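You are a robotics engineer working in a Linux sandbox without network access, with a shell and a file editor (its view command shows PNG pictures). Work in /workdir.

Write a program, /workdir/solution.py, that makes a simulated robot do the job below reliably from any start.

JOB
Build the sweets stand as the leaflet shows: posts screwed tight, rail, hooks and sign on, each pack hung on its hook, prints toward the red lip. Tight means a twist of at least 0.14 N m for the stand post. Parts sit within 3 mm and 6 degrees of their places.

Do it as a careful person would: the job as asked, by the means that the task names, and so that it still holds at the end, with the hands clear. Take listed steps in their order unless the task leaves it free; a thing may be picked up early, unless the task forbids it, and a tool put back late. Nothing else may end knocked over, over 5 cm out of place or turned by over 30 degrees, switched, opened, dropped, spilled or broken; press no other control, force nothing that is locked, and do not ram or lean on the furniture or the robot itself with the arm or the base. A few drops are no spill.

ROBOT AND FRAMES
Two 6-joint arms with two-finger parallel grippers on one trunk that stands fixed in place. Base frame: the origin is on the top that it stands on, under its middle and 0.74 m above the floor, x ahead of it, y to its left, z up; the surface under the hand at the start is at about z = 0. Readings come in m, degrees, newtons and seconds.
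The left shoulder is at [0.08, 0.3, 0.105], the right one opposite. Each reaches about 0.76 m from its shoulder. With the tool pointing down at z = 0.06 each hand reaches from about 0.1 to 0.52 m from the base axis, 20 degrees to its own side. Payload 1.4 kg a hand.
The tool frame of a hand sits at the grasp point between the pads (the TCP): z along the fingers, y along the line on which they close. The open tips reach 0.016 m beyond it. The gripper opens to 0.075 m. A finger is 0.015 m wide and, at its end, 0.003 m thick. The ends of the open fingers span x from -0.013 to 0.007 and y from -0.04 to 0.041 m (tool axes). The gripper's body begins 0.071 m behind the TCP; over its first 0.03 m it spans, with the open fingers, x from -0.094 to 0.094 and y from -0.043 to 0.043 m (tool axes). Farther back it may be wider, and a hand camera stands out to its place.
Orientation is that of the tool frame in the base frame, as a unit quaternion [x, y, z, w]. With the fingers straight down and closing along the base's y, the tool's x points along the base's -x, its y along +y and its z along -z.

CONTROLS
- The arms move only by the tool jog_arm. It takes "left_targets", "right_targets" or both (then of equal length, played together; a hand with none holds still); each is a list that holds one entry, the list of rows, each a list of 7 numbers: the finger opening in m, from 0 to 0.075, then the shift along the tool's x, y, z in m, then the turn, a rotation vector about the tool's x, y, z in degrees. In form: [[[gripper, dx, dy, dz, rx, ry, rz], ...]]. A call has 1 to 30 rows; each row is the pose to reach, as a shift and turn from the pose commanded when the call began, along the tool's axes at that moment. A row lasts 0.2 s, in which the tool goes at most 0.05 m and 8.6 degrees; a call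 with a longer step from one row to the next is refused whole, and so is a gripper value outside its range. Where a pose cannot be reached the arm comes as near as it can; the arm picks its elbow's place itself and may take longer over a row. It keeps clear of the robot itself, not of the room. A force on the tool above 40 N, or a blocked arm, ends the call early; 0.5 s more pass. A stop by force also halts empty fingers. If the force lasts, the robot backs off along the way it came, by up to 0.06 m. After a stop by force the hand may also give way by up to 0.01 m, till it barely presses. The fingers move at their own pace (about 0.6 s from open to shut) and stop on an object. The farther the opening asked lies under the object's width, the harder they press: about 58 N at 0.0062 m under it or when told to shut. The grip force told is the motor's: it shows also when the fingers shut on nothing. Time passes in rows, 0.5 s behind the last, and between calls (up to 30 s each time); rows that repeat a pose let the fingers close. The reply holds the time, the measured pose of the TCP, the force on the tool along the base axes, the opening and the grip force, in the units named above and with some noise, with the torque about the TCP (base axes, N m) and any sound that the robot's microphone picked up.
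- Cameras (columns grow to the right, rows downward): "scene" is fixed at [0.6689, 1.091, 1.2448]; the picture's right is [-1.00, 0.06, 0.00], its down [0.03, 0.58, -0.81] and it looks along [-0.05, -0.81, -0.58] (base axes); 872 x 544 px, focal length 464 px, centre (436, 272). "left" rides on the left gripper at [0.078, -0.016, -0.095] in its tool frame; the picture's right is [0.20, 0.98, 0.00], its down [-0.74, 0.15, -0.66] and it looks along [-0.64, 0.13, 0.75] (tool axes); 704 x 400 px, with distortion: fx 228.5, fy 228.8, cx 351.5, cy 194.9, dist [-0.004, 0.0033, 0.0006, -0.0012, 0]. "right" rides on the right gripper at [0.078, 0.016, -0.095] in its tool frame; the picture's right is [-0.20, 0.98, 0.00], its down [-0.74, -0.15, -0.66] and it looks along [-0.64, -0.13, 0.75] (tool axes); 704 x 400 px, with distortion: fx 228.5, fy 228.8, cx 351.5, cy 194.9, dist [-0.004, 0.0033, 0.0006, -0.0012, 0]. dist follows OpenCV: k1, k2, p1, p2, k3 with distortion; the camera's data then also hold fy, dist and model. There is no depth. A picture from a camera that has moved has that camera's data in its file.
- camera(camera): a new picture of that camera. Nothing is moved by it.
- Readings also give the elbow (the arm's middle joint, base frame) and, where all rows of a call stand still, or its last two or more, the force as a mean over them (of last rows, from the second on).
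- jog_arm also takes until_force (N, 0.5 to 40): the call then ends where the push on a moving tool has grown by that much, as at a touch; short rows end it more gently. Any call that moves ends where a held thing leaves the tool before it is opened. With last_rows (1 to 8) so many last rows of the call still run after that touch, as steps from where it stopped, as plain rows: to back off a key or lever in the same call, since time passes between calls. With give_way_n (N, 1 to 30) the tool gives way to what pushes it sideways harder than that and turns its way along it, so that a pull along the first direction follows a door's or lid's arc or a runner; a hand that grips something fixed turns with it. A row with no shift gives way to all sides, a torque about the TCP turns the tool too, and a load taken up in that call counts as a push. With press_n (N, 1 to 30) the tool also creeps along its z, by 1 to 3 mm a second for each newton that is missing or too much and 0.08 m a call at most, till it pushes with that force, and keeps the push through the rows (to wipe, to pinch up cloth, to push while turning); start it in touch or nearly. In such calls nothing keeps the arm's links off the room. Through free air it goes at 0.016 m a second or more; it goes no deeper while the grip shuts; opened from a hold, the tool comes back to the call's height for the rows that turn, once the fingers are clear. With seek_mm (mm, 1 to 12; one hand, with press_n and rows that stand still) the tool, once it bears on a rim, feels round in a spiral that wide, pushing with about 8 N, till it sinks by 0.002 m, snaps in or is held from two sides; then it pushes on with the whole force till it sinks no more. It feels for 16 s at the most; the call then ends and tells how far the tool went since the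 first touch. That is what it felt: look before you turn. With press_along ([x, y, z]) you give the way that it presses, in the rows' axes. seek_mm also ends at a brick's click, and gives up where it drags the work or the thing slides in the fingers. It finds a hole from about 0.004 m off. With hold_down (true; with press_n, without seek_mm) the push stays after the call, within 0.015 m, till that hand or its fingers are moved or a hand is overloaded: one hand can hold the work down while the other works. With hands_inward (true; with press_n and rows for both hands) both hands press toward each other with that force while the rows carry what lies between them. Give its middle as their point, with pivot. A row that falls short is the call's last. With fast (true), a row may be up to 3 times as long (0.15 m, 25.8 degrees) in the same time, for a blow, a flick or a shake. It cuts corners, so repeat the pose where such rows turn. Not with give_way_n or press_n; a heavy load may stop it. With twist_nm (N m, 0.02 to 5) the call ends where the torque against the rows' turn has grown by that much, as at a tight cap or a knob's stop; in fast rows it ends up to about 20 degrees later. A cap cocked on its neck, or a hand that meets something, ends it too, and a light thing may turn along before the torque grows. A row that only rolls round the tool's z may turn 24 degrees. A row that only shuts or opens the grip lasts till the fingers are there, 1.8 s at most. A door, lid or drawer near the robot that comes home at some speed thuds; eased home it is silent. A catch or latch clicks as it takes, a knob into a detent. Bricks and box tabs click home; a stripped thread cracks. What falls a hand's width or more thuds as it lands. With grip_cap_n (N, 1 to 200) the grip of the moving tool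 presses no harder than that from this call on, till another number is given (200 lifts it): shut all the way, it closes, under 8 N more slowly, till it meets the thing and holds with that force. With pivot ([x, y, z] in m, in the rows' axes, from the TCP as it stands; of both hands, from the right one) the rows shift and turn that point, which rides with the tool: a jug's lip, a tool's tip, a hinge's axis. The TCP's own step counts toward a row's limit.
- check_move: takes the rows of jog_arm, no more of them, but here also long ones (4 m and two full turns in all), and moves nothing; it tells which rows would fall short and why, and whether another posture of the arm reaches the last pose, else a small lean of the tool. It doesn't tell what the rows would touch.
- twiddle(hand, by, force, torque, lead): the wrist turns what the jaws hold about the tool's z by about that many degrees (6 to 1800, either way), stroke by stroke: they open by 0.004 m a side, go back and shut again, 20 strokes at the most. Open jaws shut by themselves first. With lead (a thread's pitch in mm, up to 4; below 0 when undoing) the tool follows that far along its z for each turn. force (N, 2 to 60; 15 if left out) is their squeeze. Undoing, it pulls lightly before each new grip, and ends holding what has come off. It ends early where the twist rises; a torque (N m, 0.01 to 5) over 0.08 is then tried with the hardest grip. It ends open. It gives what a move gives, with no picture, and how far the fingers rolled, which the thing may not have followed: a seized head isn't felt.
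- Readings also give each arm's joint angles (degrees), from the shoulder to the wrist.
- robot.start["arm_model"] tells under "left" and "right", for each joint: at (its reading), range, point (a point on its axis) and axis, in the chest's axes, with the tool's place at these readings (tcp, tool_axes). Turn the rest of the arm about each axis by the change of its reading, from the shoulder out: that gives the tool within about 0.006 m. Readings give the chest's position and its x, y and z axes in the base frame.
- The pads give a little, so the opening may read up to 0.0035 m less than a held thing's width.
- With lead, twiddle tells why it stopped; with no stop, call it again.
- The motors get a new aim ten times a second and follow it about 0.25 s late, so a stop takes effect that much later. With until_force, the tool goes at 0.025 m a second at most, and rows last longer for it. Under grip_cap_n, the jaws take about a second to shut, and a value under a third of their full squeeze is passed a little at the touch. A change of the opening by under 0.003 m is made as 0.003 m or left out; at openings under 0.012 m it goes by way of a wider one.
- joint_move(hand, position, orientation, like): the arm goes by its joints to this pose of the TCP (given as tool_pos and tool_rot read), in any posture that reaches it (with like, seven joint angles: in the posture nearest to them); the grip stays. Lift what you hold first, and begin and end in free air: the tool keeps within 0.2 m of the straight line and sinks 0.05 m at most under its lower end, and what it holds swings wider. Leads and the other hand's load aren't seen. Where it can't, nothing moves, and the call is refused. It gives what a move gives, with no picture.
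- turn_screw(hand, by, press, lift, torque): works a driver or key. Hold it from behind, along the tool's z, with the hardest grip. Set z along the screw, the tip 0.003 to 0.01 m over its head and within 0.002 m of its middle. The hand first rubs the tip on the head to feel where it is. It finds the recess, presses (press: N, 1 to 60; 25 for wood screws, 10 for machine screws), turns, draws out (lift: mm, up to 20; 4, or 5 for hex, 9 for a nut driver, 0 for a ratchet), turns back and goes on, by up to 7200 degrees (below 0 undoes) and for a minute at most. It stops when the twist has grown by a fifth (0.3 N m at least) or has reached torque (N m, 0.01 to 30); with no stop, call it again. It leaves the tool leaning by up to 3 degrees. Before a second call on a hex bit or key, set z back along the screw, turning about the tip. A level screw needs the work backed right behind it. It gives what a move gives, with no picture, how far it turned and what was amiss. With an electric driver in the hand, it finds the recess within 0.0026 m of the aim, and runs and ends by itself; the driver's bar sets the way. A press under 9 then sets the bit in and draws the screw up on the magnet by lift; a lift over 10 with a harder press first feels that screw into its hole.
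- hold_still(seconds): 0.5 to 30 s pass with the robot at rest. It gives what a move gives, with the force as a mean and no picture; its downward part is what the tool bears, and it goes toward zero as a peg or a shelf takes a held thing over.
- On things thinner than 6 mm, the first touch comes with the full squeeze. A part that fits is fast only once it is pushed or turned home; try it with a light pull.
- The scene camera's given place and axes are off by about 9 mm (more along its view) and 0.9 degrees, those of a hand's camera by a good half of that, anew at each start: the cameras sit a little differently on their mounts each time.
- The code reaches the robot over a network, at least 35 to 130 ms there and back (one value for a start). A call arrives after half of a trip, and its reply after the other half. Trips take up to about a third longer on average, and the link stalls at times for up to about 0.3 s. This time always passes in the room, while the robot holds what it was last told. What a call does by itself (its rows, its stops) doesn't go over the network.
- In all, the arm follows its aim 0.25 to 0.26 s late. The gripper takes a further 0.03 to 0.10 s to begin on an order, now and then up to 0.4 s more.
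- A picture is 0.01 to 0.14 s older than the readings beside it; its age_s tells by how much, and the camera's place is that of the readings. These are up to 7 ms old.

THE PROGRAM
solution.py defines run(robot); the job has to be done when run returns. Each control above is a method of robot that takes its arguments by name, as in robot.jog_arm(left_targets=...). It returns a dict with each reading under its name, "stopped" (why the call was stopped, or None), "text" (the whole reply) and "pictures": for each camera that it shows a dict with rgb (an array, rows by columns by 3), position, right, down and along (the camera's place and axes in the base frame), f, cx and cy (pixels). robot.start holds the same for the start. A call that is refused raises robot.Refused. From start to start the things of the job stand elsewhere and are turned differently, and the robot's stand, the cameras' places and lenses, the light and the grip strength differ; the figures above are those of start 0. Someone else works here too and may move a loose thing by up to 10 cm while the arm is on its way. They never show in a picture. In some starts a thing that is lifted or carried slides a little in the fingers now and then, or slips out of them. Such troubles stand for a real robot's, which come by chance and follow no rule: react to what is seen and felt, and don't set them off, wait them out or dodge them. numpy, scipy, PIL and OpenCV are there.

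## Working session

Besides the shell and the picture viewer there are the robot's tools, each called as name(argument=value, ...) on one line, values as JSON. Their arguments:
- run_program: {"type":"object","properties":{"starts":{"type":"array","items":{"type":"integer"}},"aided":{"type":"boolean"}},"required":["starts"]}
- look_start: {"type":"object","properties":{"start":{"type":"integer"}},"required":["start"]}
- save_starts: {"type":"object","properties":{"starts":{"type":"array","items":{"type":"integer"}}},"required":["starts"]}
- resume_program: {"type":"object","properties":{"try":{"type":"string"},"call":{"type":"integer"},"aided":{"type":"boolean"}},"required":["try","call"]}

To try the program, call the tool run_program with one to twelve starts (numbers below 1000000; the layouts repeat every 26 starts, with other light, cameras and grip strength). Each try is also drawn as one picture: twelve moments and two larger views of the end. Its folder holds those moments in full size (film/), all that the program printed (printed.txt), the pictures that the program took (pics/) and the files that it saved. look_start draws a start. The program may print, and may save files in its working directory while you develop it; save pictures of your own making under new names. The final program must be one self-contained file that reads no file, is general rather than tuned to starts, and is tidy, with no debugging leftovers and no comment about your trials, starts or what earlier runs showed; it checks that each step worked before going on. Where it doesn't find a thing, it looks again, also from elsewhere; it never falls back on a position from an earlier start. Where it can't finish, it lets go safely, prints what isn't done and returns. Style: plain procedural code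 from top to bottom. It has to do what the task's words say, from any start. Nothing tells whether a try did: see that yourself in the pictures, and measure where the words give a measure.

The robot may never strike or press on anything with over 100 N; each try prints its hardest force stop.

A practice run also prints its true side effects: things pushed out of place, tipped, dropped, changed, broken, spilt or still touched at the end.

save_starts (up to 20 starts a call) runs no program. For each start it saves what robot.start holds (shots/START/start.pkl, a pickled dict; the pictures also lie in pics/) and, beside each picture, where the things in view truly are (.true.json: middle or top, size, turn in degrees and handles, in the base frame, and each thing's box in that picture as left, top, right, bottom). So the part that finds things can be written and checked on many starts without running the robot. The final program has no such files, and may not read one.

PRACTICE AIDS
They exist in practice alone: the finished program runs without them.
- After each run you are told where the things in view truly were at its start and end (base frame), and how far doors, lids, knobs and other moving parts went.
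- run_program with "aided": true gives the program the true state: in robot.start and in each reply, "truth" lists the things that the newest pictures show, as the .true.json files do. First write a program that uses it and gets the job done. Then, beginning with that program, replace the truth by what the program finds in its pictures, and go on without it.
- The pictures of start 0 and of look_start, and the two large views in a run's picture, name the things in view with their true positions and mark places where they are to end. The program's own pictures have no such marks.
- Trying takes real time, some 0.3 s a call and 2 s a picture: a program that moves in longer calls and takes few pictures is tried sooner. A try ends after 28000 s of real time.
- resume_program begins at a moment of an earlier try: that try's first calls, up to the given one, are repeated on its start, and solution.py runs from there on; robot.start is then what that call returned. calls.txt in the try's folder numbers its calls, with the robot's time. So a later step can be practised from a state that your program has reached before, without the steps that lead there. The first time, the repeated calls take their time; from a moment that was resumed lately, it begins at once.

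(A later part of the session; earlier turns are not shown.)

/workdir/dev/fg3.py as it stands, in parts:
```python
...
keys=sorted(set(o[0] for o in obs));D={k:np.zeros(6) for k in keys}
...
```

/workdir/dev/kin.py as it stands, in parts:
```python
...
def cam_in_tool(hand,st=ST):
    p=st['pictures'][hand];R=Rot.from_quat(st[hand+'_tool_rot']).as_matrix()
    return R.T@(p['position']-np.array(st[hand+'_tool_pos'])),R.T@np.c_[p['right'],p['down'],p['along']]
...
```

```bash
cd /workdir/dev; cat kin.py exp_head.py; echo ------; cat vis0.py; echo -----; cat ba.py
```

```text
import numpy as np, pickle
from scipy.spatial.transform import Rotation as Rot
from scipy.optimize import least_squares
ST=pickle.load(open('/workdir/shots/0/start.pkl','rb'))
IDX=[0,1,3,4,5,6]
def fk(hand,q,st=ST,frames=False):
    m=st['arm_model'][hand]
    R=np.eye(3);t=np.zeros(3);pts=[]
    for i in range(7):
        p=np.array(m['point'][i]);pts.append(R@p+t+np.array([0,0,0.105]))
        a=np.array(m['axis'][i])
        if not a.any(): continue
        Ri=Rot.from_rotvec(a/np.linalg.norm(a)*np.radians(q[i]-m['at'][i])).as_matrix()
        t=t+R@(p-Ri@p);R=R@Ri
    P=R@np.array(m['tcp'])+t+np.array([0,0,0.105]);RR=R@np.array(m['tool_axes']).T
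    return (P,RR,pts) if frames else (P,RR)
def ik(hand,P,R,q0=None,st=ST):
    m=st['arm_model'][hand]
    rg=np.array(m['range'])[IDX]
    q=np.array(m['at'] if q0 is None else q0,float)
    def f(x):
        qq=q.copy();qq[IDX]=x
        p,r=fk(hand,qq,st)
        return np.r_[(p-P)*1000,Rot.from_matrix(r@R.T).as_rotvec()*200]
    s=least_squares(f,np.clip(q[IDX],rg[:,0]+1e-3,rg[:,1]-1e-3),bounds=(rg[:,0],rg[:,1]))
    q[IDX]=s.x
    return q,np.linalg.norm(s.fun[:3]),np.degrees(np.linalg.norm(s.fun[3:])/200)
DOWN=np.diag([-1.,1,-1])
def ori(yaw=0,pitch=0,roll=0):
    # pitch>0: fingers lean toward +x (hand's body toward -x)
    return (Rot.from_euler('z',yaw,degrees=True)*Rot.from_euler('y',-pitch,degrees=True)*Rot.from_euler('x',roll,degrees=True)).as_matrix()@DOWN
def cam_in_tool(hand,st=ST):
    p=st['pictures'][hand];R=Rot.from_quat(st[hand+'_tool_rot']).as_matrix()
    return R.T@(p['position']-np.array(st[hand+'_tool_pos'])),R.T@np.c_[p['right'],p['down'],p['along']]
def lookat(hand,C,T,q0=None,st=ST,zmin=0.17):
    m=st['arm_model'][hand];rg=np.array(m['range'])[IDX]+np.array([4,-4])
    c,Rc=cam_in_tool(hand,st)
    d=np.array(T,float)-C;d/=np.linalg.norm(d)
    best=None
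    rng=np.random.default_rng(0)
    for k in range(25):
        q=np.array(m['at'],float)
        x0=np.clip(q[IDX]+rng.normal(size=6)*np.array([40,10,20,20,30,70]),rg[:,0]+1e-3,rg[:,1]-1e-3)
        def f(x):
            qq=q.copy();qq[IDX]=x
            p,r=fk(hand,qq,st)
            return np.r_[(p+r@c-C)*1000,(r@Rc[:,2]-d)*300,(x-q[IDX])*0.02,max(0,zmin-p[2])*1000]
        s=least_squares(f,x0,bounds=(rg[:,0],rg[:,1]))
        if best is None or s.cost<best.cost: best=s
    q[IDX]=best.x
    return q,best.cost,fk(hand,q,st)
import numpy as np,pickle
from scipy.spatial.transform import Rotation as Rot
np.set_printoptions(precision=2,suppress=True,linewidth=200)
DOWN=np.diag([-1.,1,-1])
def ori(yaw=0,pitch=0,roll=0):
    return (Rot.from_euler('z',yaw,degrees=True)*Rot.from_euler('y',-pitch,degrees=True)*Rot.from_euler('x',roll,degrees=True)).as_matrix()@DOWN
CMD={};G={'left':.075,'right':.075}
def rd(r,h): return np.array(r[h+'_tool_pos']),Rot.from_quat(r[h+'_tool_rot']).as_matrix()
def jm(robot,h,P,R):
    try: r=robot.joint_move(hand=h,position=list(map(float,P)),orientation=Rot.from_matrix(R).as_quat().tolist())
    except robot.Refused as e: print('refused',h,P,e);return None
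    CMD[h]=(np.array(P,float),R)
    return r
def jog(robot,h,poses,**k):
    P0,R0=CMD[h]
    rows=[[G[h],*(R0.T@(np.array(P)-P0)),*np.degrees(Rot.from_matrix(R0.T@R).as_rotvec())] for P,R in poses]
    CMD[h]=(np.array(poses[-1][0],float),poses[-1][1])
    return robot.jog_arm(**{h+'_targets':[[list(map(float,r)) for r in rows]]},**k)
def err(r,h,P,R):
    p,rr=rd(r,h);return np.r_[(p-P)*1000,np.degrees(Rot.from_matrix(rr@R.T).as_rotvec())]
------
import numpy as np, cv2, pickle
from scipy.spatial.transform import Rotation as Rot
from scipy.ndimage import map_coordinates
def T(R=np.eye(3),t=(0,0,0)):
    M=np.eye(4);M[:3,:3]=R;M[:3,3]=t;return M
def pose(x,y,z,yaw=0): return T(Rot.from_euler('z',yaw,degrees=True).as_matrix(),(x,y,z))
def twist(v): return T(Rot.from_rotvec(v[3:]).as_matrix(),v[:3])
def inv(M): return T(M[:3,:3].T,-M[:3,:3].T@M[:3,3])
def app(M,P): return P@M[:3,:3].T+M[:3,3]
def campose(p):
    R=np.c_[p['right'],p['down'],p['along']];u,_,v=np.linalg.svd(R)
    return T(u@v,p['position'])
def project(p,Pc):
    z=np.maximum(Pc[...,2],1e-3);x=Pc[...,0]/z;y=Pc[...,1]/z
    k1,k2,p1,p2,k3=p.get('dist',np.zeros(5))
    r2=np.minimum(x*x+y*y,6);g=1+r2*(k1+r2*(k2+r2*k3))
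    return np.stack([p['f']*(x*g+2*p1*x*y+p2*(r2+2*x*x))+p['cx'],p.get('fy',p['f'])*(y*g+p1*(r2+2*y*y)+2*p2*x*y)+p['cy']],-1)
def box(lo,hi,n=(4,4,4)): return dict(k='box',lo=np.array(lo,float),hi=np.array(hi,float),n=n)
def cyl(a,b,r,n=8,rb=None): return dict(k='cyl',a=np.array(a,float),b=np.array(b,float),r=r,n=n,rb=r if rb is None else rb)
def loop(pts,nrm): return dict(k='loop',p=np.array(pts,float),nrm=np.array(nrm,float))
def circ(c,r,nrm,n=16):
    nrm=np.array(nrm,float);u=np.cross(nrm,[0,1,0]);u/=np.linalg.norm(u);w=np.cross(nrm,u);a=np.arange(n)*2*np.pi/n
    return dict(k='loop',p=c+r*(np.outer(np.cos(a),u)+np.outer(np.sin(a),w)),t=np.outer(-np.sin(a),u)+np.outer(np.cos(a),w),nrm=nrm)
def sq(c,hx,hy):
    P=[];Tt=[]
    for s in (-.4,0,.4):
        P+=[(hx,s*hy,0),(-hx,s*hy,0),(s*hx,hy,0),(s*hx,-hy,0)];Tt+=[(0,1,0),(0,1,0),(1,0,0),(1,0,0)]
    return dict(k='loop',p=np.array(P)+c,t=np.array(Tt,float),nrm=np.array([0,0,1.]))
def outline(sol,eye):
    P=[];Tn=[];F=[]
    for s in sol:
        if s['k']=='box':
            for ax in range(3):
                a,b=(ax+1)%3,(ax+2)%3;n=s['n'][ax];t=(np.arange(n)+1)/(n+1)
                for sa in (0,1):
                    for sb in (0,1):
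                        p=np.zeros((n,3));p[:,ax]=s['lo'][ax]+t*(s['hi'][ax]-s['lo'][ax]);p[:,a]=(s['lo'],s['hi'])[sa][a];p[:,b]=(s['lo'],s['hi'])[sb][b]
                        fa=(eye[a]-p[0,a])*(2*sa-1)>0;fb=(eye[b]-p[0,b])*(2*sb-1)>0
                        P.append(p);Tn.append(np.tile(np.eye(3)[ax],(n,1)));F.append(np.full(n,int(fa)+int(fb)))
        elif s['k']=='cyl':
            d=s['b']-s['a'];L=np.linalg.norm(d);d=d/L;e=eye-s['a'];h=e@d;e=e-h*d;D=np.linalg.norm(e);u=e/D;w=np.cross(d,u)
            c=min(s['r']/D,1);sn=np.sqrt(1-c*c);t=(np.arange(s['n'])+1)/(s['n']+1)
            for sg in (-1,1):
                P.append(s['a']+np.outer(t*L,d)+np.outer(s['r']+(s['rb']-s['r'])*t,c*u+sg*sn*w));Tn.append(np.tile(d,(len(t),1)));F.append(np.full(len(t),1 if D>s['r'] else 0))
            a=np.arange(16)*np.pi/8+.1;rad=np.outer(np.cos(a),u)+np.outer(np.sin(a),w)
            for end,cap,r in ((s['a'],h<0,s['r']),(s['b'],h>L,s['rb'])):
                P.append(end+r*rad);Tn.append(np.cross(d,rad));F.append((np.cos(a)>c).astype(int)+int(cap))
        else:
            P.append(s['p']);Tn.append(s['t']);F.append(np.where((eye-s['p'])@s['nrm']>0,3,0))
    return np.vstack(P),np.vstack(Tn),np.concatenate(F)
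def blocked(sol,eye,P,eps=3e-4):
    D=P-eye;L=np.linalg.norm(D,axis=1);D=D/L[:,None];out=np.zeros(len(P),bool)
    with np.errstate(all='ignore'):
      for s in sol:
        if s['k']=='box':
            t1=(s['lo']+eps-eye)/D;t2=(s['hi']-eps-eye)/D
            lo=np.minimum(t1,t2).max(1);hi=np.maximum(t1,t2).min(1)
        elif s['k']=='cyl':
            d=s['b']-s['a'];H=np.linalg.norm(d);d=d/H;e=eye-s['a'];h=e@d;e=e-h*d;dz=D@d;Dp=D-np.outer(dz,d)
            A=(Dp*Dp).sum(1);B=Dp@e;C=e@e-(min(s['r'],s['rb'])-eps)**2;q=np.sqrt(B*B-A*C)
            t1=(eps-h)/dz;t2=(H-eps-h)/dz
            lo=np.maximum((-B-q)/A,np.minimum(t1,t2));hi=np.minimum((-B+q)/A,np.maximum(t1,t2))
        else: continue
        out|=(lo<hi)&(lo<L)&(hi>0)
    return out
DIM=dict(fx0=-.0495,fx1=.0455,lipx=.0495,fy=.185,fz=.008,lipz=.02,sx=-.03,sy=.165,sr=.004,sz=.02,
 ry=.18,rx=.015,rz=.016,hy=.165,hr=.006,q1=.04,q2=.12,qh=.004,
 gx0=-.013,gx1=-.009,gy=.178,gz=.058,ox=0.,oy=.165,orr=.013,oz=.018,oh=.0055,
 pr=.013,pz=.095,nr=.005,nz=.124,nt=.003,
 hx=.009,hyy=.009,hz=.018,rodr=.002,rz0=.007,rz1=.013,rodx=.063,
 kx=.01,ky=.025,kz=.068,tx=.0015,tz=.095,th=.084,thr=.005,by=.38,bx=.15)
def models(d):
    M={}
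    M['board']=[box((-d['bx'],-d['by'],-.008),(d['bx'],d['by'],0),(20,50,0+1))]
    M['foot']=[box((d['fx0'],-d['fy'],0),(d['fx1'],d['fy'],d['fz']),(12,40,1)),box((d['fx1'],-d['fy'],0),(d['lipx'],d['fy'],d['lipz']),(1,40,4))]+[cyl((d['sx'],s*d['sy'],d['fz']),(d['sx'],s*d['sy'],d['sz']),d['sr'],4) for s in (-1,1)]
    z=d['rz']
    M['rail']=[box((-d['rx'],-d['ry'],0),(d['rx'],d['ry'],z),(6,40,3))]+[circ(np.array([0,s*d['hy'],z]),d['hr'],(0,0,1)) for s in (-1,1)]+[sq(np.array([0,s*q,z]),d['qh'],d['qh']) for s in (-1,1) for q in (d['q1'],d['q2'])]
    M['sign']=[box((d['gx0'],-d['gy'],0),(d['gx1'],d['gy'],d['gz']),(1,40,10))]+[cyl((d['ox'],s*d['oy'],0),(d['ox'],s*d['oy'],d['oz']),d['orr'],3) for s in (-1,1)]+[circ(np.array([d['ox'],s*d['oy'],d['oz']]),d['oh'],(0,0,1)) for s in (-1,1)]
    M['post']=[cyl((0,0,0),(0,0,d['pz']),d['pr'],16),cyl((0,0,d['pz']),(0,0,d['nz']),d['nr'],8),cyl((0,0,d['nz']),(0,0,.128),d['nr'],1,d['nt'])]
    M['hook']=[box((-d['hx'],-d['hyy'],0),(d['hx'],d['hyy'],d['hz'])),cyl((d['hx'],0,d['rz0']),(d['rodx'],0,d['rz1']),d['rodr'],12)]
    M['pack']=[box((-d['kx'],-d['ky'],0),(d['kx'],d['ky'],d['kz']),(4,8,10)),box((-d['tx'],-d['ky'],d['kz']),(d['tx'],d['ky'],d['tz']),(1,8,5))]+[circ(np.array([s*d['tx'],0,d['th']]),d['thr'],(s,0,0)) for s in (-1,1)]
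    return M
def layout():
    L=[['board',pose(.285,-.034,.008)],['foot',pose(.225,-.034,.008)],['rail',pose(.325,-.034,.008,-1)],['sign',pose(.4,-.034,.008,1)],['post',pose(.17,.211,.008)],['post',pose(.17,-.279,.008)]]
    L+=[['hook',pose(x-.027,y,.026)] for x in (.362,.277) for y in (.211,.266)]
    L+=[['pack',pose(x,y,.008,a)] for x,y,a in ((.27,-.279,4),(.27,-.369,2),(.355,-.279,-5),(.355,-.369,-3))]
    return L
GM={'left':[(0,399),(0,399),(185,399),(185,330),(145,265),(286,139),(296,139),(282,232),(262,312),(365,310),(372,288),(412,290),(412,178),(422,162),(432,164),(522,280),(552,320),(500,360),(500,399)],
    'right':[(230,399),(230,350),(186,325),(205,270),(284,173),(294,173),(304,200),(304,285),(345,295),(440,305),(404,152),(414,152),(520,255),(516,285),(495,360),(470,399)]}
def gmask(h):
    m=np.zeros((400,704),np.uint8);cv2.fillPoly(m,[np.array(GM[h],np.int32)],1);return cv2.dilate(m,np.ones((9,9),np.uint8))>0
def samples(pic,C,L,M,mask=None):
    out=[]
    for k,(n,X) in enumerate(L):
        P,Tn,F=outline(M[n],app(inv(X),C[:3,3]))
        W=app(X,P);ok=F>0
        Pc=app(inv(C),W);uv=project(pic,Pc);h,w=pic['rgb'].shape[:2]
        ok&=(Pc[:,2]>.02)&(uv[:,0]>3)&(uv[:,0]<w-4)&(uv[:,1]>3)&(uv[:,1]<h-4)
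        if mask is not None: ok[ok]&=~mask[uv[ok,1].astype(int),uv[ok,0].astype(int)]
        for n2,X2 in L:
            if ok.any(): ok[ok]&=~blocked(M[n2],app(inv(X2),C[:3,3]),app(inv(X2),W[ok]))
        t=project(pic,app(inv(C),app(X,P+Tn*1e-4)))-uv;t/=np.linalg.norm(t,axis=1)[:,None]+1e-12
        out.append((np.nonzero(ok)[0],uv[ok],np.c_[-t[ok,1],t[ok,0]],F[ok]))
    return out
def draw(pic,S,s=1):
    im=cv2.resize(pic['rgb'][:,:,::-1],None,fx=s,fy=s,interpolation=cv2.INTER_CUBIC)
    for idx,uv,n,F in S:
        for p,f in zip(uv,F): cv2.circle(im,tuple(np.round(((p+.5)*s-.5)*16).astype(int)),16,(0,255,0) if f!=2 else (255,0,255),-1,cv2.LINE_AA,4)
    return im
-----
from vis0 import *
from scipy.optimize import least_squares
V=pickle.load(open('../runs/007_start0/views.pkl','rb'))
pics=[c['pictures'][h] for h,r,c in V];hands=[h for h,r,c in V]
def search(pic,uv,n,L):
    if 'f32' not in pic: pic['f32']=cv2.GaussianBlur(pic['rgb'].astype(np.float32),(0,0),.6)
    s=np.arange(-L-1,L+1.01,.25);t=np.c_[n[:,1],-n[:,0]]
    pr=0
    for o in (-1,0,1):
        q=(uv[:,None]+s[None,:,None]*n[:,None]+o*t[:,None]).astype(np.float32)
        pr=pr+cv2.remap(pic['f32'],q[...,0],q[...,1],cv2.INTER_CUBIC,borderMode=cv2.BORDER_REPLICATE)/3
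    g=np.linalg.norm(pr[:,4:]-pr[:,:-4],axis=2);s=s[2:-2]
    pk=(g[:,1:-1]>=g[:,:-2])&(g[:,1:-1]>g[:,2:])&(g[:,1:-1]>8)
    sc=np.where(pk,np.minimum(g[:,1:-1],40)*np.exp(-.5*(s[1:-1]/(L*.5))**2),0)
    j=sc.argmax(1)+1;i=np.arange(len(j));a,b,c=g[i,j-1],g[i,j],g[i,j+1]
    return s[j]+.25*.5*(a-c)/np.minimum(a-2*b+c,-1e-6),sc.max(1)>0
if __name__=='__main__':
    M=models(DIM);L=layout()
    ims=[draw(pics[i],samples(pics[i],campose(pics[i]),L,M,gmask(hands[i])))[::-1,::-1] for i in (0,4,10,13)]
    cv2.imwrite('../v/a.png',np.vstack([np.hstack(ims[:2]),np.hstack(ims[2:])]))
```

```bash
cd /workdir/dev; cat ba2.py; echo ------; cat cal0.py; echo -----; cat fg3.py; echo ----; cat ../solution.py; python -c "
import pickle
s=pickle.load(open('/workdir/shots/0/start.pkl','rb'))
print(s.keys()); print(s['arm_model']); print(s['text'])"
```

```text
from ba import *
CS=pickle.load(open('cs.pkl','rb'))
dim=dict(DIM);dim.update(pz=.096,sx=-.0285)
keys=[k for k in dim if k not in('by','bx')]
L0=layout()
signs=[tuple([t for t in V[i][2]['truth'] if t['name']=='header sign'][0]['centre'][:2])+([t for t in V[i][2]['truth'] if t['name']=='header sign'][0]['yaw'],) for i in range(len(V))]
us=sorted(set(signs));print(us)
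XS=[X for n,X in L0]+[pose(s[0],s[1],.008,s[2]-90) for s in us]
def ids(i): 
    a=list(range(len(L0)));a[3]=len(L0)+us.index(signs[i]);return a
nd=len(keys);npose=len(XS);N=nd+3*npose+6*len(pics)
for Lp in (6,5,4,3,3,2,2,2):
    M=models(dim);Md=[models({**dim,k:dim[k]+1e-5}) for k in keys]
    H=np.zeros((N,N));g=np.zeros(N);rs=[]
    for i,pic in enumerate(pics):
        C=CS[i];L=[(L0[k][0],XS[j]) for k,j in enumerate(ids(i))]
        S=samples(pic,C,L,M,gmask(hands[i]))
        for (n,X),s,j in zip(L,S,ids(i)):
            if len(s[0])<3: continue
            d,ok=search(pic,s[1],s[2],Lp)
            if not ok.any(): continue
            idx=s[0][ok];nn=s[2][ok];tg=s[1][ok]+d[ok,None]*nn;eye=app(inv(X),C[:3,3])
            P=outline(M[n],eye)[0][idx]
            f=lambda P,X=X,C=C:((project(pic,app(inv(C)@X,P))-tg)*nn).sum(1)
            r=f(P);J=np.zeros((len(r),N))
            for a,m in enumerate(Md): J[:,a]=(f(outline(m[n],eye)[0][idx])-r)/1e-5
            for a,e in enumerate((0,1,5)): J[:,nd+3*j+a]=(f(P,X@twist(np.eye(6)[e]*1e-5))-r)/1e-5
            for a in range(6): J[:,nd+3*npose+6*i+a]=(f(P,X,C@twist(np.eye(6)[a]*1e-5))-r)/1e-5
            w=1/(1+(r/(Lp*.25))**2)*(.3 if n=='board' else 1)*np.where(s[3][ok]==2,.5,1)
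            H+=J.T@(J*w[:,None]);g+=J.T@(w*r);rs.append(r)
    pr=np.ones(N)*1e4;pr[nd:nd+3]=1e14
    for k in ('ry','fy','gy','ox','fx0','ky'): pr[keys.index(k)]=1e14 if k in('ox','fx0','ry') else 1e4
    dx=-np.linalg.solve(H+np.diag(pr),g)
    for a,k in enumerate(keys): dim[k]+=dx[a]
    for j in range(npose): v=dx[nd+3*j:][:3];XS[j]=XS[j]@twist(np.r_[v[:2],0,0,0,v[2]])
    for i in range(len(pics)): CS[i]=CS[i]@twist(dx[nd+3*npose+6*i:][:6])
    print(Lp,np.median(np.abs(np.concatenate(rs))),flush=True)
print({k:round(float(v)*1000,2) for k,v in dim.items()})
for X in XS: print((X[:3,3]*1000).round(1),round(np.degrees(np.arctan2(X[1,0],X[0,0])),2),end='; ')
pickle.dump((dim,XS,CS),open('ba2.pkl','wb'))
M=models(dim)
def crop(i,u,v,w=70,h=60,s=6): 
    L=[(L0[k][0],XS[j]) for k,j in enumerate(ids(i))]
    im=draw(pics[i],samples(pics[i],CS[i],L,M,gmask(hands[i])),s)[::-1,::-1]
    u=int(np.clip(u,w//2,704-w//2));v=int(np.clip(v,h//2,400-h//2))
    return im[(v-h//2)*s:(v+h//2)*s,(u-w//2)*s:(u+w//2)*s]
rows=[[crop(2,655,100),crop(8,348,360),crop(17,78,368),crop(14,100,283)],[crop(5,340,357),crop(5,353,270),crop(17,370,305),crop(6,300,360)],[crop(2,525,240),crop(2,335,215),crop(13,315,215),crop(18,160,325)]]
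cv2.imwrite('../v/a.png',np.vstack([np.hstack(r) for r in rows]))
------
from ba import *
from kin import fk,ST,IDX,ik,ori
np.set_printoptions(precision=2,suppress=True,linewidth=200)
dim,XS,CS=pickle.load(open('ba2.pkl','rb'))
def axes(hand,q):
    m=ST['arm_model'][hand];R=np.eye(3);t=np.zeros(3);A=[];Pp=[]
    for i in IDX:
        p=np.array(m['point'][i]);a=np.array(m['axis'][i]);a/=np.linalg.norm(a)
        Pp.append(R@p+t+[0,0,.105]);A.append(R@a)
        Ri=Rot.from_rotvec(a*np.radians(q[i]-m['at'][i])).as_matrix();t=t+R@(p-Ri@p);R=R@Ri
    return np.array(A),np.array(Pp)
for hand in ('left','right'):
  I=[i for i in range(len(V)) if hands[i]==hand]
  for i in I[:3]:
    r=V[i][1];print(hand,(fk(hand,r[hand+'_joint angles'])[0]-r[hand+'_tool_pos'])*1000)
  for mode in (0,1,2):
    def res(x):
        out=[]
        for i in I:
            r=V[i][1];A,Pp=axes(hand,r[hand+'_joint angles']);E=np.eye(4)
            tcp=np.array(r[hand+'_tool_pos']);com=[(Pp[1]+Pp[2])/2,(Pp[2]+Pp[3])/2,Pp[5]];ms=[1,1,1.2];
            tau=np.array([sum(A[j]@np.cross(c-Pp[j],[0,0,-9.8*m]) for c,m,k in zip(com,ms,(1,2,5)) if k>=j) for j in range(6)])
            dq=x[:6]+(x[12:18]*tau*(mode>0))
            for a,p,d in zip(A,Pp,dq):
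                R=Rot.from_rotvec(a*d).as_matrix();E=E@T(R,p-R@p)
            C=twist(x[18:24]*(mode>1))@E@campose(pics[i])@twist(x[6:12]);D=inv(CS[i])@C
            out.append(np.r_[D[:3,3]*1000,Rot.from_matrix(D[:3,:3]).as_rotvec()*200])
        return np.r_[np.ravel(out),x[:6]/.04*.4,x[6:9]/.004*.4,x[9:12]/.008*.4,x[12:18]/.005*.4,x[18:21]/.002*.4,x[21:]/.005*.4]
    s=least_squares(res,np.zeros(24));R=s.fun[:6*len(I)].reshape(-1,6)
    print(mode,'dq',np.degrees(s.x[:6]),'cam',s.x[6:9]*1000,np.degrees(s.x[9:12]),'k',np.degrees(s.x[12:18]),'base',s.x[18:21]*1000,np.degrees(s.x[21:]),'\n   rms mm',R[:,:3].std(0),'deg',np.degrees(R[:,3:].std(0)/200))
for name,hand,P,yaw,ps in [('hook far','left',(0.198,-0.151,0.165),0,(20,30,40,50)),('hook 3','left',(0.198,-0.073,0.165),0,(0,10,20,30)),('hook near','left',(0.198,0.083,0.165),0,(0,20,30,40)),('hook pick','left',(0.25,0.266,0.035),0,(20,30,40,50)),('pack far','right',(0.27,0.083,0.15),90,(10,20,30)),('pack near','right',(0.27,-0.151,0.15),90,(10,20,30)),('pack pick','right',(0.27,-0.369,0.1),90,(10,20,30)),('sign pick','left',(0.39,-0.034,0.055),-90,(0,10,20,30)),('sign put','left',(0.187,-0.034,0.21),-90,(0,10,20,30)),('sign up','left',(0.39,-0.034,0.21),-90,(10,20,30))]:
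  for p in ps:
    q,e,a=ik(hand,np.array(P),ori(yaw,p));print(name,p,q[IDX].round(0),round(e,1),round(a,1))
-----
from vis0 import *
from ba import search
import glob
from scipy.optimize import least_squares
np.set_printoptions(precision=1,suppress=True,linewidth=200)
def nominal(h):
    s=1 if h=='left' else -1
    R=np.array([[.2028*s,-.7384,-.6432],[.9792,.1526*s,.1335*s],[0,-.6569,.754]]);u,_,v=np.linalg.svd(R)
    return T(u@v,(.078,-.017*s,-.0938))
obs=[]
for f in sorted(glob.glob('../shots/*/start.pkl')):
    s=pickle.load(open(f,'rb'));k=int(f.split('/')[2])
    for h in('left','right'): obs.append(((k,h),h,s['pictures'][h],s[h+'_width']))
for h,r,c,t in pickle.load(open('../runs/009_start0/views.pkl','rb'))[:8]: obs.append(((0,h),h,c['pictures'][h],r[h+'_width']))
# vertices: 0 tip outer near,1 knee,2 outer base,3 tip inner near,4 tip inner far,5 far knee,6 far base, 7 inner near base
VX=np.array([[7,2,16],[6,8,-7],[9,22,-48],[7,0,16],[-3,0,16],[-14,0,-3],[-42,0,-35],[8,0,-55]])*1e-3
ED=[(0,1,10),(1,2,14),(3,4,4),(4,5,8),(5,6,10),(0,3,1)]
def pts(VX,w):
    P=[];Tn=[];ID=[]
    for sg in(-1,1):
        v=(VX+[0,w/2,0])*[1,sg,1]
        for e,(a,b,n) in enumerate(ED):
            t=(np.arange(n)+1)/(n+1);P.append(v[a]+np.outer(t,v[b]-v[a]));Tn.append(np.tile(v[b]-v[a],(n,1)));ID+=[(sg,e)]*n
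    return np.vstack(P),np.vstack(Tn),np.array(ID)
keys=sorted(set(o[0] for o in obs));D={k:np.zeros(6) for k in keys}
def meas(h,p,w,d,VX,Lp):
    Mi=inv(nominal(h)@twist(d));P,Tn,ID=pts(VX,w);uv=project(p,app(Mi,P));t=project(p,app(Mi,P+Tn*1e-3))-uv;t/=np.linalg.norm(t,axis=1)[:,None];n=np.c_[-t[:,1],t[:,0]]
    dd,ok=search(p,uv,n,Lp)
    ey=nominal(h)[1,3]
    ok&=~((ID[:,1]>=2)&(ID[:,1]<5)&(w/2-ID[:,0]*ey<.012))
    return uv+dd[:,None]*n,n,ok,dd
PS=np.r_[[.003]*3,[.006]*3]
def res(h,p,w,d,VX,m): return ((project(p,app(inv(nominal(h)@twist(d)),pts(VX,w)[0]))-m[0])*m[1]).sum(1)[m[2]]
rng=np.random.default_rng(0)
for k,h,p,w in obs[:70]:
    best=None
    for tr in range(10):
        d=rng.normal(size=6)*PS*np.array([1,1,1,0,0,0])*(tr>0)
        for Lp in(10,6,4,3):
            m=meas(h,p,w,d,VX,Lp)
            for it in range(3):
                r=res(h,p,w,d,VX,m);J=np.stack([(res(h,p,w,d+e*1e-5,VX,m)-r)/1e-5 for e in np.eye(6)],1);W=1/(1+(r/(Lp*.25))**2)
                d=d-np.linalg.solve(J.T@(J*W[:,None])+np.diag(4/PS**2),J.T@(W*r)+4*d/PS**2)
        sc=(np.abs(m[3][m[2]])<1.5).sum()
        if best is None or sc>best[0]: best=(sc,d)
    D[k]=best[1]
free=[(0,0),(0,1),(0,2),(1,0),(1,1),(1,2),(2,0),(2,1),(3,0),(3,2),(4,0),(4,2),(5,0),(6,0)]
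for Lp in(4,3,3,2,2,2,1.5,1.5):
    N=len(free)+6*len(keys);H=np.zeros((N,N));g=np.zeros(N);rs=[]
    for k,h,p,w in obs:
        d=D[k];m=meas(h,p,w,d,VX,Lp);r=res(h,p,w,d,VX,m);J=np.zeros((len(r),N));o=len(free)+6*keys.index(k)
        for a,f in enumerate(free): V2=VX.copy();V2[f]+=1e-5;J[:,a]=(res(h,p,w,d,V2,m)-r)/1e-5
        for a in range(6): J[:,o+a]=(res(h,p,w,d+np.eye(6)[a]*1e-5,VX,m)-r)/1e-5
        W=1/(1+(r/(Lp*.25))**2);H+=J.T@(J*W[:,None]);g+=J.T@(W*r);rs.append(r)
    pr=np.r_[np.full(len(free),2e5),np.tile(.5/PS**2,len(keys))];g[len(free):]+=pr[len(free):]*np.concatenate([D[k] for k in keys])
    dx=-np.linalg.solve(H+np.diag(pr),g)
    for a,f in enumerate(free): VX[f]+=dx[a]
    for i,k in enumerate(keys): D[k]=D[k]+dx[len(free)+6*i:][:6]
    print(np.median(np.abs(np.concatenate(rs))),end=' ')
print(VX*1000)
for h in('left','right'):
    A=np.array([D[k] for k in keys if k[1]==h]);print(h,A.mean(0)*1000,A.std(0)*1000,D[(0,h)]*1000)
ims=[]
for k,h,p,w in [obs[i] for i in(0,1,7,20,74,75)]:
    uv=project(p,app(inv(nominal(h)@twist(D[k])),pts(VX,w)[0]));ims.append(draw(p,[(0,uv,0,np.ones(len(uv)))],2)[260:600,320:1080])
cv2.imwrite('../v/a.png',np.vstack([np.hstack(ims[j:j+2]) for j in(0,2,4)]))
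----
import numpy as np,pickle
from scipy.spatial.transform import Rotation as Rot
np.set_printoptions(precision=2,suppress=True,linewidth=200)
DOWN=np.diag([-1.,1,-1])
def ori(yaw=0,pitch=0,roll=0):
    return (Rot.from_euler('z',yaw,degrees=True)*Rot.from_euler('y',-pitch,degrees=True)*Rot.from_euler('x',roll,degrees=True)).as_matrix()@DOWN
CMD={};G={'left':.075,'right':.075}
def rd(r,h): return np.array(r[h+'_tool_pos']),Rot.from_quat(r[h+'_tool_rot']).as_matrix()
def jm(robot,h,P,R):
    try: r=robot.joint_move(hand=h,position=list(map(float,P)),orientation=Rot.from_matrix(R).as_quat().tolist())
    except robot.Refused as e: print('refused',h,P,e);return None
    CMD[h]=(np.array(P,float),R)
    return r
def jog(robot,h,poses,**k):
    P0,R0=CMD[h]
    rows=[[G[h],*(R0.T@(np.array(P)-P0)),*np.degrees(Rot.from_matrix(R0.T@R).as_rotvec())] for P,R in poses]
    CMD[h]=(np.array(poses[-1][0],float),poses[-1][1])
    return robot.jog_arm(**{h+'_targets':[[list(map(float,r)) for r in rows]]},**k)
def err(r,h,P,R):
    p,rr=rd(r,h);return np.r_[(p-P)*1000,np.degrees(Rot.from_matrix(rr@R.T).as_rotvec())]
def run(robot):
    out=[];log=[]
    def snap(h,tag):
        r=robot.hold_still(seconds=.5);c=robot.camera(camera=h);out.append((h,r,c,tag))
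    jm(robot,'left',(0.36,0.28,0.18),ori(-20,15));jm(robot,'right',(0.36,-0.28,0.18),ori(20,15))
    jm(robot,'left',(0.3,0.2,0.17),ori(0,0));jm(robot,'left',(0.28,0.07,0.10),ori(0,0))
    G['left']=.026;jog(robot,'left',[CMD['left']]*3)
    jm(robot,'right',(0.28,-0.12,0.19),ori(90,25))
    jm(robot,'right',(0.28,-0.08,0.17),ori(90,25));snap('right','o')
    jm(robot,'right',(0.36,-0.06,0.17),ori(90,25));snap('right','o')
    jm(robot,'right',(0.34,-0.02,0.17),ori(60,35));snap('right','o')
    jm(robot,'right',(0.33,-0.35,0.19),ori(20,15))
    rng=np.random.default_rng(0)
    for P,R in ((np.array([.21,.1,.11]),ori(-90,0)),(np.array([.2,-.1,.16]),ori(-90,25))):
        jm(robot,'left',P+[0,0,.03],R)
        r=jog(robot,'left',[(P,R)]);print('arrive',err(r,'left',P,R))
        for k in range(75):
            sc=(1,.3,.1)[k%3]
            Pc=(P if k%3==0 else CMD['left'][0])+rng.uniform(-1,1,3)*.01*sc;Rc=Rot.from_rotvec(rng.uniform(-1,1,3)*.03*sc).as_matrix()@(R if k%3==0 else CMD['left'][1])
            r=jog(robot,'left',[(Pc,Rc)]*(1+k%2));log.append((Pc,Rc,r))
    pickle.dump(out,open('views.pkl','wb'));pickle.dump(log,open('log.pkl','wb'))
dict_keys(['stopped', 'text', 'time', 'left_tool_pos', 'left_tool_rot', 'left_force', 'left_wrist_torque', 'left_width', 'left_finger_force', 'left_joint angles', 'left_elbow', 'right_tool_pos', 'right_tool_rot', 'right_force', 'right_wrist_torque', 'right_width', 'right_finger_force', 'right_joint angles', 'right_elbow', 'chest position', 'chest axes', 'pictures', 'arm_model'])
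{'left': {'at': [0.45, 25.56, 0.0, 72.64, 83.0, 89.81, 0.61], 'range': [[-148.0, 173.0], [-88.0, 118.0], [0.0, 0.0], [2.0, 175.0], [-88.0, 88.0], [2.0, 178.0], [-118.0, 118.0]], 'point': [[0.06, 0.3, -0.0409], [0.08, 0.2998, 0.0], [0.08, 0.2998, 0.0], [0.1939, 0.2989, 0.2382], [0.445, 0.297, 0.2626], [0.4829, 0.2967, 0.1878], [0.4427, 0.2969, 0.1533]], 'axis': [[0.0, 0.0, -1.0], [0.0078, 1.0, 0.0], [0.0, 0.0, 0.0], [0.0078, 1.0, 0.0], [0.0078, 1.0, 0.0], [0.9998, -0.0078, -0.021], [0.021, 0.0032, 0.9998]], 'slides': [False, False, False, False, False, False, False], 'tcp': [0.3959, 0.2963, 0.0233], 'tool_axes': [[-0.9998, -0.0029, 0.021], [-0.003, 1.0, -0.0032], [-0.021, -0.0032, -0.9998]]}, 'right': {'at': [0.45, 25.57, 0.0, 74.06, 81.16, 89.54, -0.06], 'range': [[-148.0, 173.0], [-88.0, 118.0], [0.0, 0.0], [2.0, 175.0], [-88.0, 88.0], [2.0, 178.0], [-118.0, 118.0]], 'point': [[0.06, -0.3, -0.0409], [0.08, -0.2998, 0.0], [0.08, -0.2998, 0.0], [0.194, -0.2989, 0.2382], [0.4455, -0.297, 0.2564], [0.484, -0.2967, 0.1818], [0.444, -0.2967, 0.1471]], 'axis': [[0.0, 0.0, 1.0], [-0.0078, 1.0, 0.0], [0.0, 0.0, 0.0], [-0.0078, 1.0, 0.0], [-0.0078, 1.0, 0.0], [-0.9999, -0.0078, 0.0138], [-0.0138, 0.0079, -0.9999]], 'slides': [False, False, False, False, False, False, False], 'tcp': [0.3982, -0.2961, 0.0167], 'tool_axes': [[-0.9999, -0.0088, 0.0138], [-0.0087, 0.9999, 0.008], [-0.0138, 0.0079, -0.9999]]}}
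time: 0.0
left_tool_pos: [0.3959, 0.2963, 0.1283]
left_tool_rot: [-0.002, 1.0, -0.002, -0.011]
left_force: [-0.2, -0.4, 0.5]
left_wrist_torque: [-0.05, 0.0, -0.01]
left_width: 0.0751
left_finger_force: 0.1
left_joint angles: [0.4, 25.6, 0.0, 72.6, 83.0, 89.8, 0.6]
left_elbow: [0.194, 0.2991, 0.3431]
right_tool_pos: [0.3984, -0.2959, 0.1217]
right_tool_rot: [-0.004, 1.0, 0.004, -0.007]
right_force: [-0.4, -0.2, 0.4]
right_wrist_torque: [0.0, -0.03, 0.01]
right_width: 0.0751
right_finger_force: 0.0
right_joint angles: [0.4, 25.6, 0.0, 74.1, 81.2, 89.5, -0.1]
right_elbow: [0.1939, -0.2991, 0.343]
chest position: [-0.0002, -0.0001, 0.1049]
chest axes: [[1.0, 0.0, 0.0], [0.0, 1.0, 0.0], [0.0, 0.0, 1.0]]
```

View /workdir/start0/pics/000_scene.png

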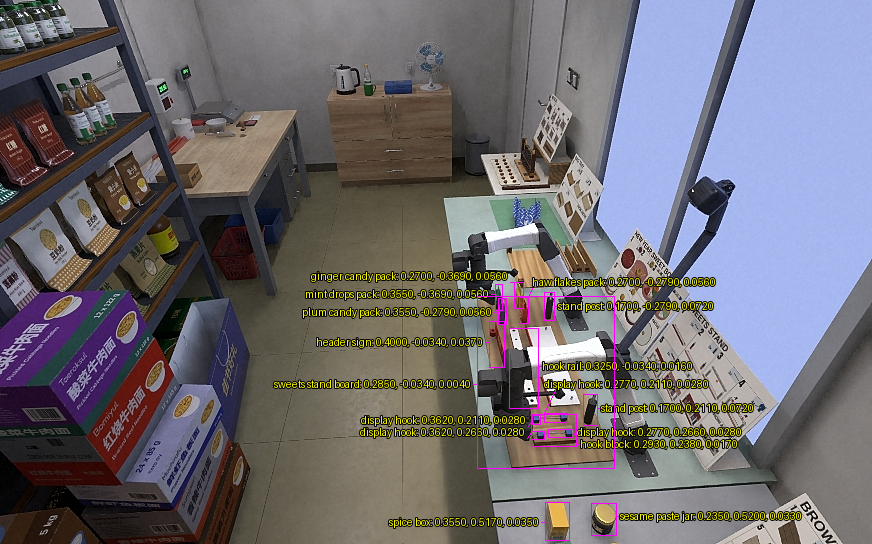

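View /workdir/runs/006_start0/pics/007_left.png

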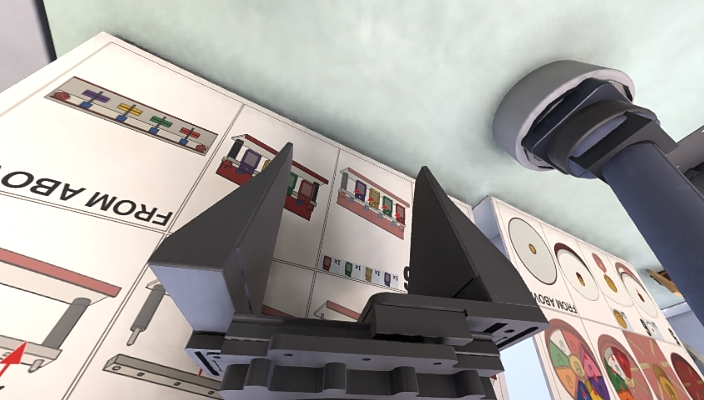

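```bash
cd /workdir; ls runs/006_start0/pics | head -50; python - <<'E'
import cv2,numpy as np,json
a=cv2.imread('runs/006_start0/pics/007_left.png')
b=cv2.imread('runs/006_start0/pics/015_left.png')
cv2.imwrite('v/a.png',np.vstack([cv2.resize(a[60:180,30:240],None,fx=6,fy=6,interpolation=cv2.INTER_CUBIC),cv2.resize(b,(1260,716))]))
E
```

```text
000_left.json
000_left.png
000_right.json
000_right.png
000_scene.json
000_scene.png
004_left.json
004_left.png
007_left.json
007_left.png
009_left.json
009_left.png
011_left.json
011_left.png
013_left.json
013_left.png
015_left.json
015_left.png
```

View /workdir/v/a.png

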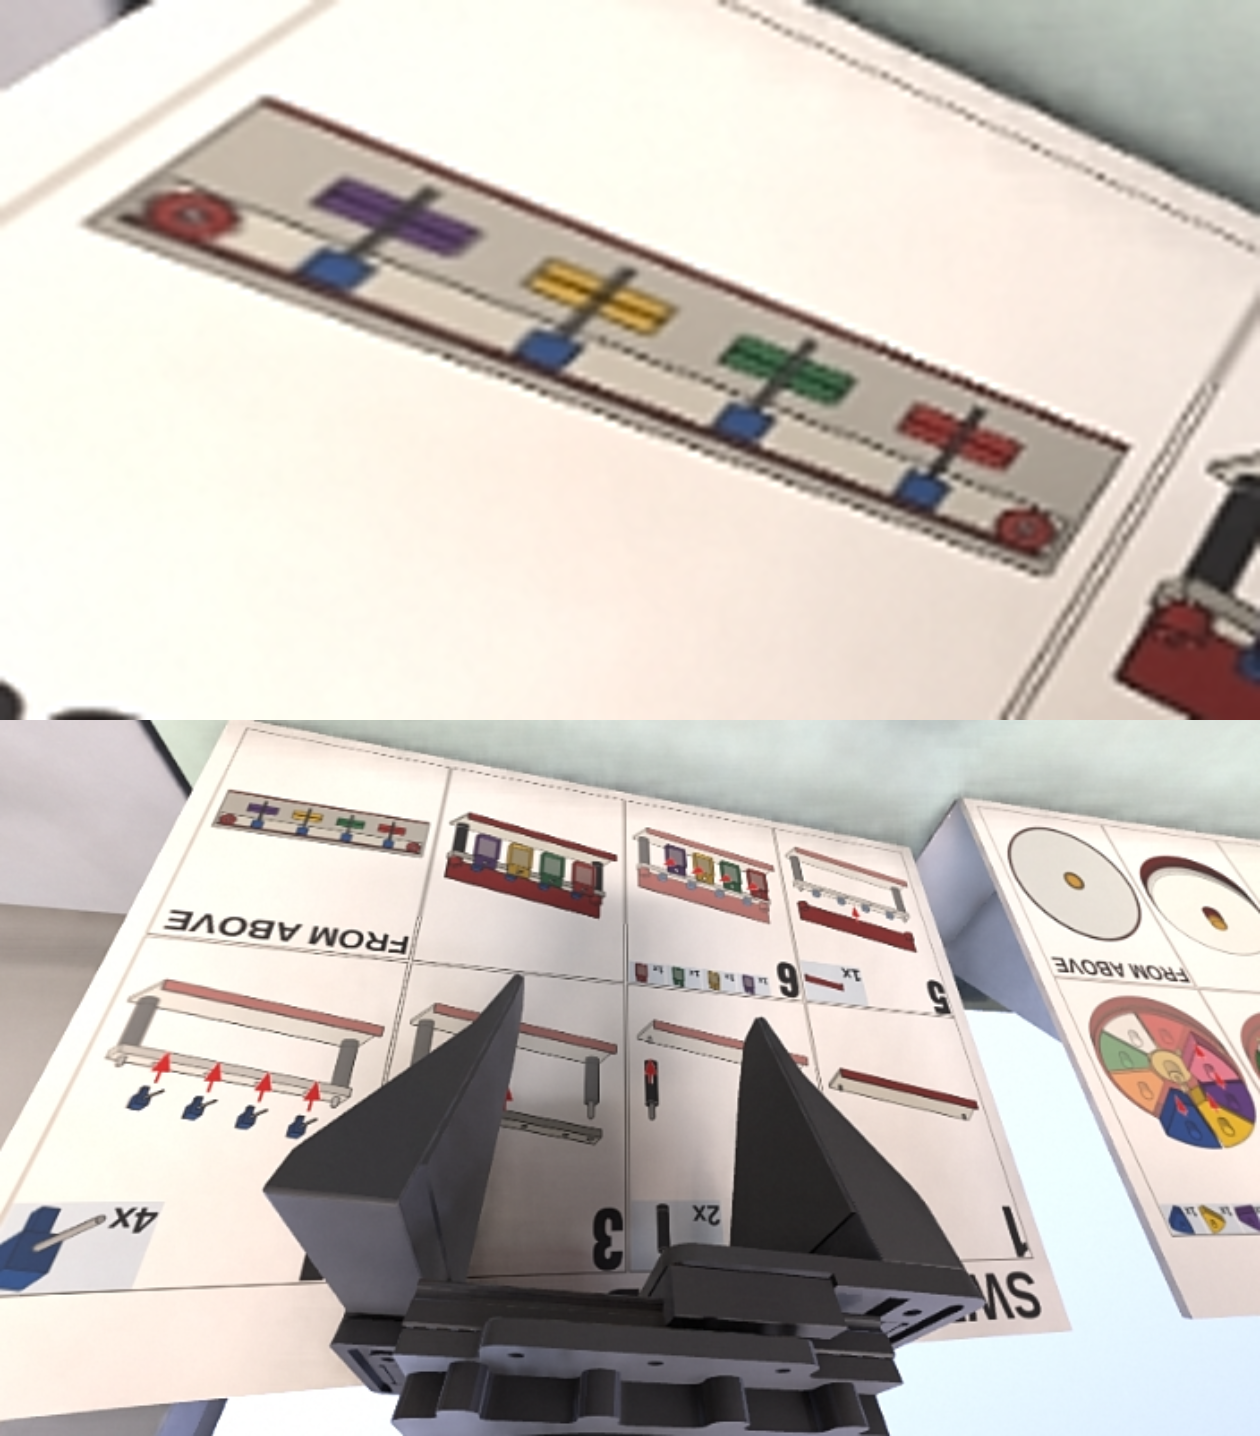

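```bash
cd /workdir; python - <<'E'
import cv2,numpy as np,json
a=cv2.imread('runs/006_start0/pics/007_left.png')
big=cv2.resize(a[60:180,30:240],None,fx=6,fy=6,interpolation=cv2.INTER_CUBIC)
src=np.float32([[264,96],[1131,447],[1048,577],[83,223]])
# foot corners: (x=49.5,y=185),(49.5,-185),(-49.5,-185),(-49.5,185)
s=3.5
f=lambda x,y:((y+200)*s,(x+65)*s)
dst=np.float32([f(49.5,185),f(49.5,-185),f(-49.5,-185),f(-49.5,185)])
H=cv2.getPerspectiveTransform(src,dst)
o=cv2.warpPerspective(big,H,(1400,455),flags=cv2.INTER_CUBIC)
for x in (-27,13,35):
    cv2.line(o,(0,int(f(x,0)[1])),(1400,int(f(x,0)[1])),(0,255,255),1)
cv2.imwrite('v/a.png',o)
hsv=cv2.cvtColor(cv2.warpPerspective(big,H,(1400,455),flags=cv2.INTER_CUBIC),cv2.COLOR_BGR2HSV)
for y in (-117,-39,39,117):
    for dy in (-15,15,0):
        c=int(f(0,y+dy)[0]);col=hsv[:,c-3:c+4,1].mean(1);m=np.nonzero(col>90)[0]/s-65
        br=np.nonzero(np.diff(m)>3)[0]
        print(y,dy,np.round(np.c_[np.r_[m[0],m[br+1]],np.r_[m[br],m[-1]]],1).tolist())
E
```

```text
-117 -15 [[-40.1, -37.6], [2.1, 23.6]]
-117 15 [[-40.1, -37.9], [2.4, 23.9], [47.0, 47.9]]
-117 0 [[-33.6, -17.3], [3.3, 25.0], [45.9, 48.4]]
-39 -15 [[-40.1, -38.4], [10.7, 16.1], [46.4, 47.9]]
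-39 15 [[-40.1, -37.3], [9.6, 16.1], [46.4, 47.9]]
-39 0 [[-33.3, -18.1], [45.6, 48.7]]
39 -15 [[-40.1, -38.1], [1.3, 24.4], [45.9, 48.4]]
39 15 [[-40.4, -37.9], [1.0, 24.4], [45.9, 48.4]]
39 0 [[-33.3, -19.0], [0.7, 23.0], [46.1, 48.1]]
117 -15 [[10.4, 15.6], [46.4, 48.1]]
117 15 [[-40.1, -38.4], [10.1, 15.3], [46.1, 48.1]]
117 0 [[-33.3, -18.4], [45.9, 48.4]]
```

View /workdir/v/a.png

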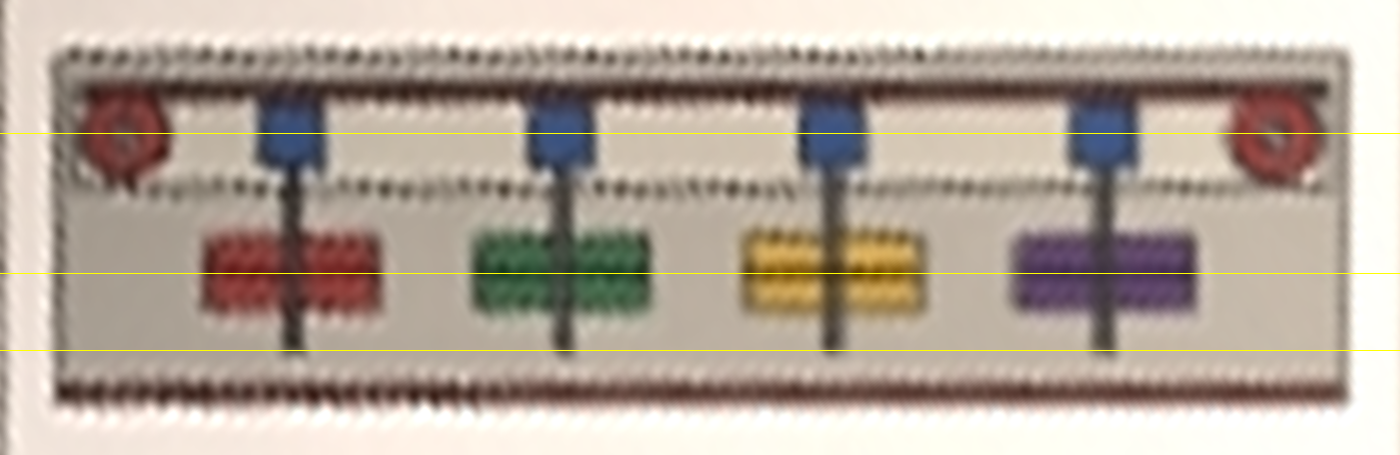

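```bash
cd /workdir/dev
python - <<'E'
import pickle,numpy as np,glob
from kin import *
np.set_printoptions(precision=5,suppress=True,linewidth=200)
V=pickle.load(open('../runs/007_start0/views.pkl','rb'))
h,r,c=V[3]
print(r[h+'_tool_pos'],r[h+'_tool_rot'],r[h+'_joint angles']);p=c['pictures'][h];print({k:v for k,v in p.items() if k!='rgb'})
print(c['truth'][:3])
for k in (0,1,2,3,4):
    s=pickle.load(open(f'../shots/{k}/start.pkl','rb'))
    t,R=cam_in_tool('left',s);print(t*1000,R[:,2],s['pictures']['left']['f'],s['pictures']['left']['cx'],s['chest position'])
print(glob.glob('../runs/*/*.pkl'))
E
cat fr.py
```

```text
[0.3602, 0.2799, 0.1555] [0.709, 0.705, -0.006, -0.003] [11.9, 8.4, 0.0, 88.5, 83.6, 89.6, -78.4]
{'position': array([0.3445, 0.3583, 0.2489]), 'right': array([ 0.9797,  0.1999, -0.0128]), 'down': array([ 0.1586, -0.7357,  0.6585]), 'along': array([ 0.1222, -0.6472, -0.7524]), 'f': 228.5, 'cx': 351.5, 'cy': 194.9, 'fy': 228.8, 'dist': array([-0.004 ,  0.0033,  0.0006, -0.0012,  0.    ]), 'model': 'radial', 'age_s': 0.046}
[{'name': 'hook rail', 'centre': [0.325, -0.034, 0.016], 'size': [0.36, 0.03, 0.016], 'yaw': 89.0, 'tilt': 0, 'foot_top_z': [0.008, 0.024]}, {'name': 'header sign', 'centre': [0.4, -0.034, 0.037], 'size': [0.356, 0.026, 0.058], 'yaw': 91.0, 'tilt': 0, 'foot_top_z': [0.008, 0.066]}, {'name': 'display hook', 'centre': [0.362, 0.211, 0.028], 'size': [0.018, 0.072, 0.033], 'yaw': 90.0, 'tilt': 0, 'foot_top_z': [0.011, 0.044]}]
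[ 78.14015 -16.86859 -93.33712] [-0.64328  0.13381  0.7539 ] 228.5 351.5 [-0.0002, -0.0001, 0.1049]
[ 78.00933 -16.666   -93.66563] [-0.64394  0.13345  0.75341] 228.5 351.5 [-0.0001, -0.0, 0.1049]
[ 78.38213 -17.30739 -93.3768 ] [-0.64435  0.13434  0.75291] 228.5 351.5 [0.0002, 0.0001, 0.1051]
[ 78.37597 -17.19716 -92.85922] [-0.64231  0.13354  0.75471] 228.5 351.5 [0.0, 0.0001, 0.105]
[ 77.97398 -17.21986 -93.56305] [-0.64309  0.13423  0.75392] 228.5 351.5 [0.0001, 0.0001, 0.1049]
['../runs/009_start0/views.pkl', '../runs/011_start0/views.pkl', '../runs/011_start0/log.pkl', '../runs/007_start0/views.pkl']
from kin import *
import cv2
np.set_printoptions(precision=2,suppress=True,linewidth=200)
log=pickle.load(open('../runs/011_start0/log.pkl','rb'))
QC=[];QM=[];QR=[]
for P,R,r in log:
    q0=np.array(r['left_joint angles'])
    QC.append(ik('left',P,R,q0)[0][IDX]);QM.append(ik('left',np.array(r['left_tool_pos']),Rot.from_quat(r['left_tool_rot']).as_matrix(),q0)[0][IDX]);QR.append(q0[IDX])
QC,QM,QR=map(np.array,(QC,QM,QR))
print('ik-read',(QM-QR).mean(0),(QM-QR).std(0))
im=np.full((900,1500,3),255,np.uint8)
for j in range(6):
    ox,oy=250+500*(j%3),225+450*(j//3)
    cv2.line(im,(ox-240,oy),(ox+240,oy),(0,0,0));cv2.line(im,(ox,oy-215),(ox,oy+215),(0,0,0))
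    for s in(-2,-1,1,2): cv2.line(im,(ox+s*100,oy-215),(ox+s*100,oy+215),(200,200,200));cv2.line(im,(ox-240,oy+s*100),(ox+240,oy+s*100),(200,200,200))
    for k in range(1,len(log)):
        if k==75: continue
        x=np.clip(QC[k,j]-QM[k-1,j],-2.4,2.4);y=QM[k,j]-QC[k,j]
        cv2.circle(im,(int(ox+x*100),int(oy-y*200)),3,(255,0,0) if k<75 else (0,0,255),-1 if k%75%2 else 1)
cv2.imwrite('../v/a.png',im)
V=pickle.load(open('../runs/011_start0/views.pkl','rb'))
im=V[0][2]['pictures']['right']['rgb'][::-1,::-1,::-1]
cv2.imwrite('../v/b.png',cv2.resize((255*(im[50:250,200:520]/255.)**.6).astype(np.uint8),None,fx=3,fy=3,interpolation=cv2.INTER_CUBIC))
```

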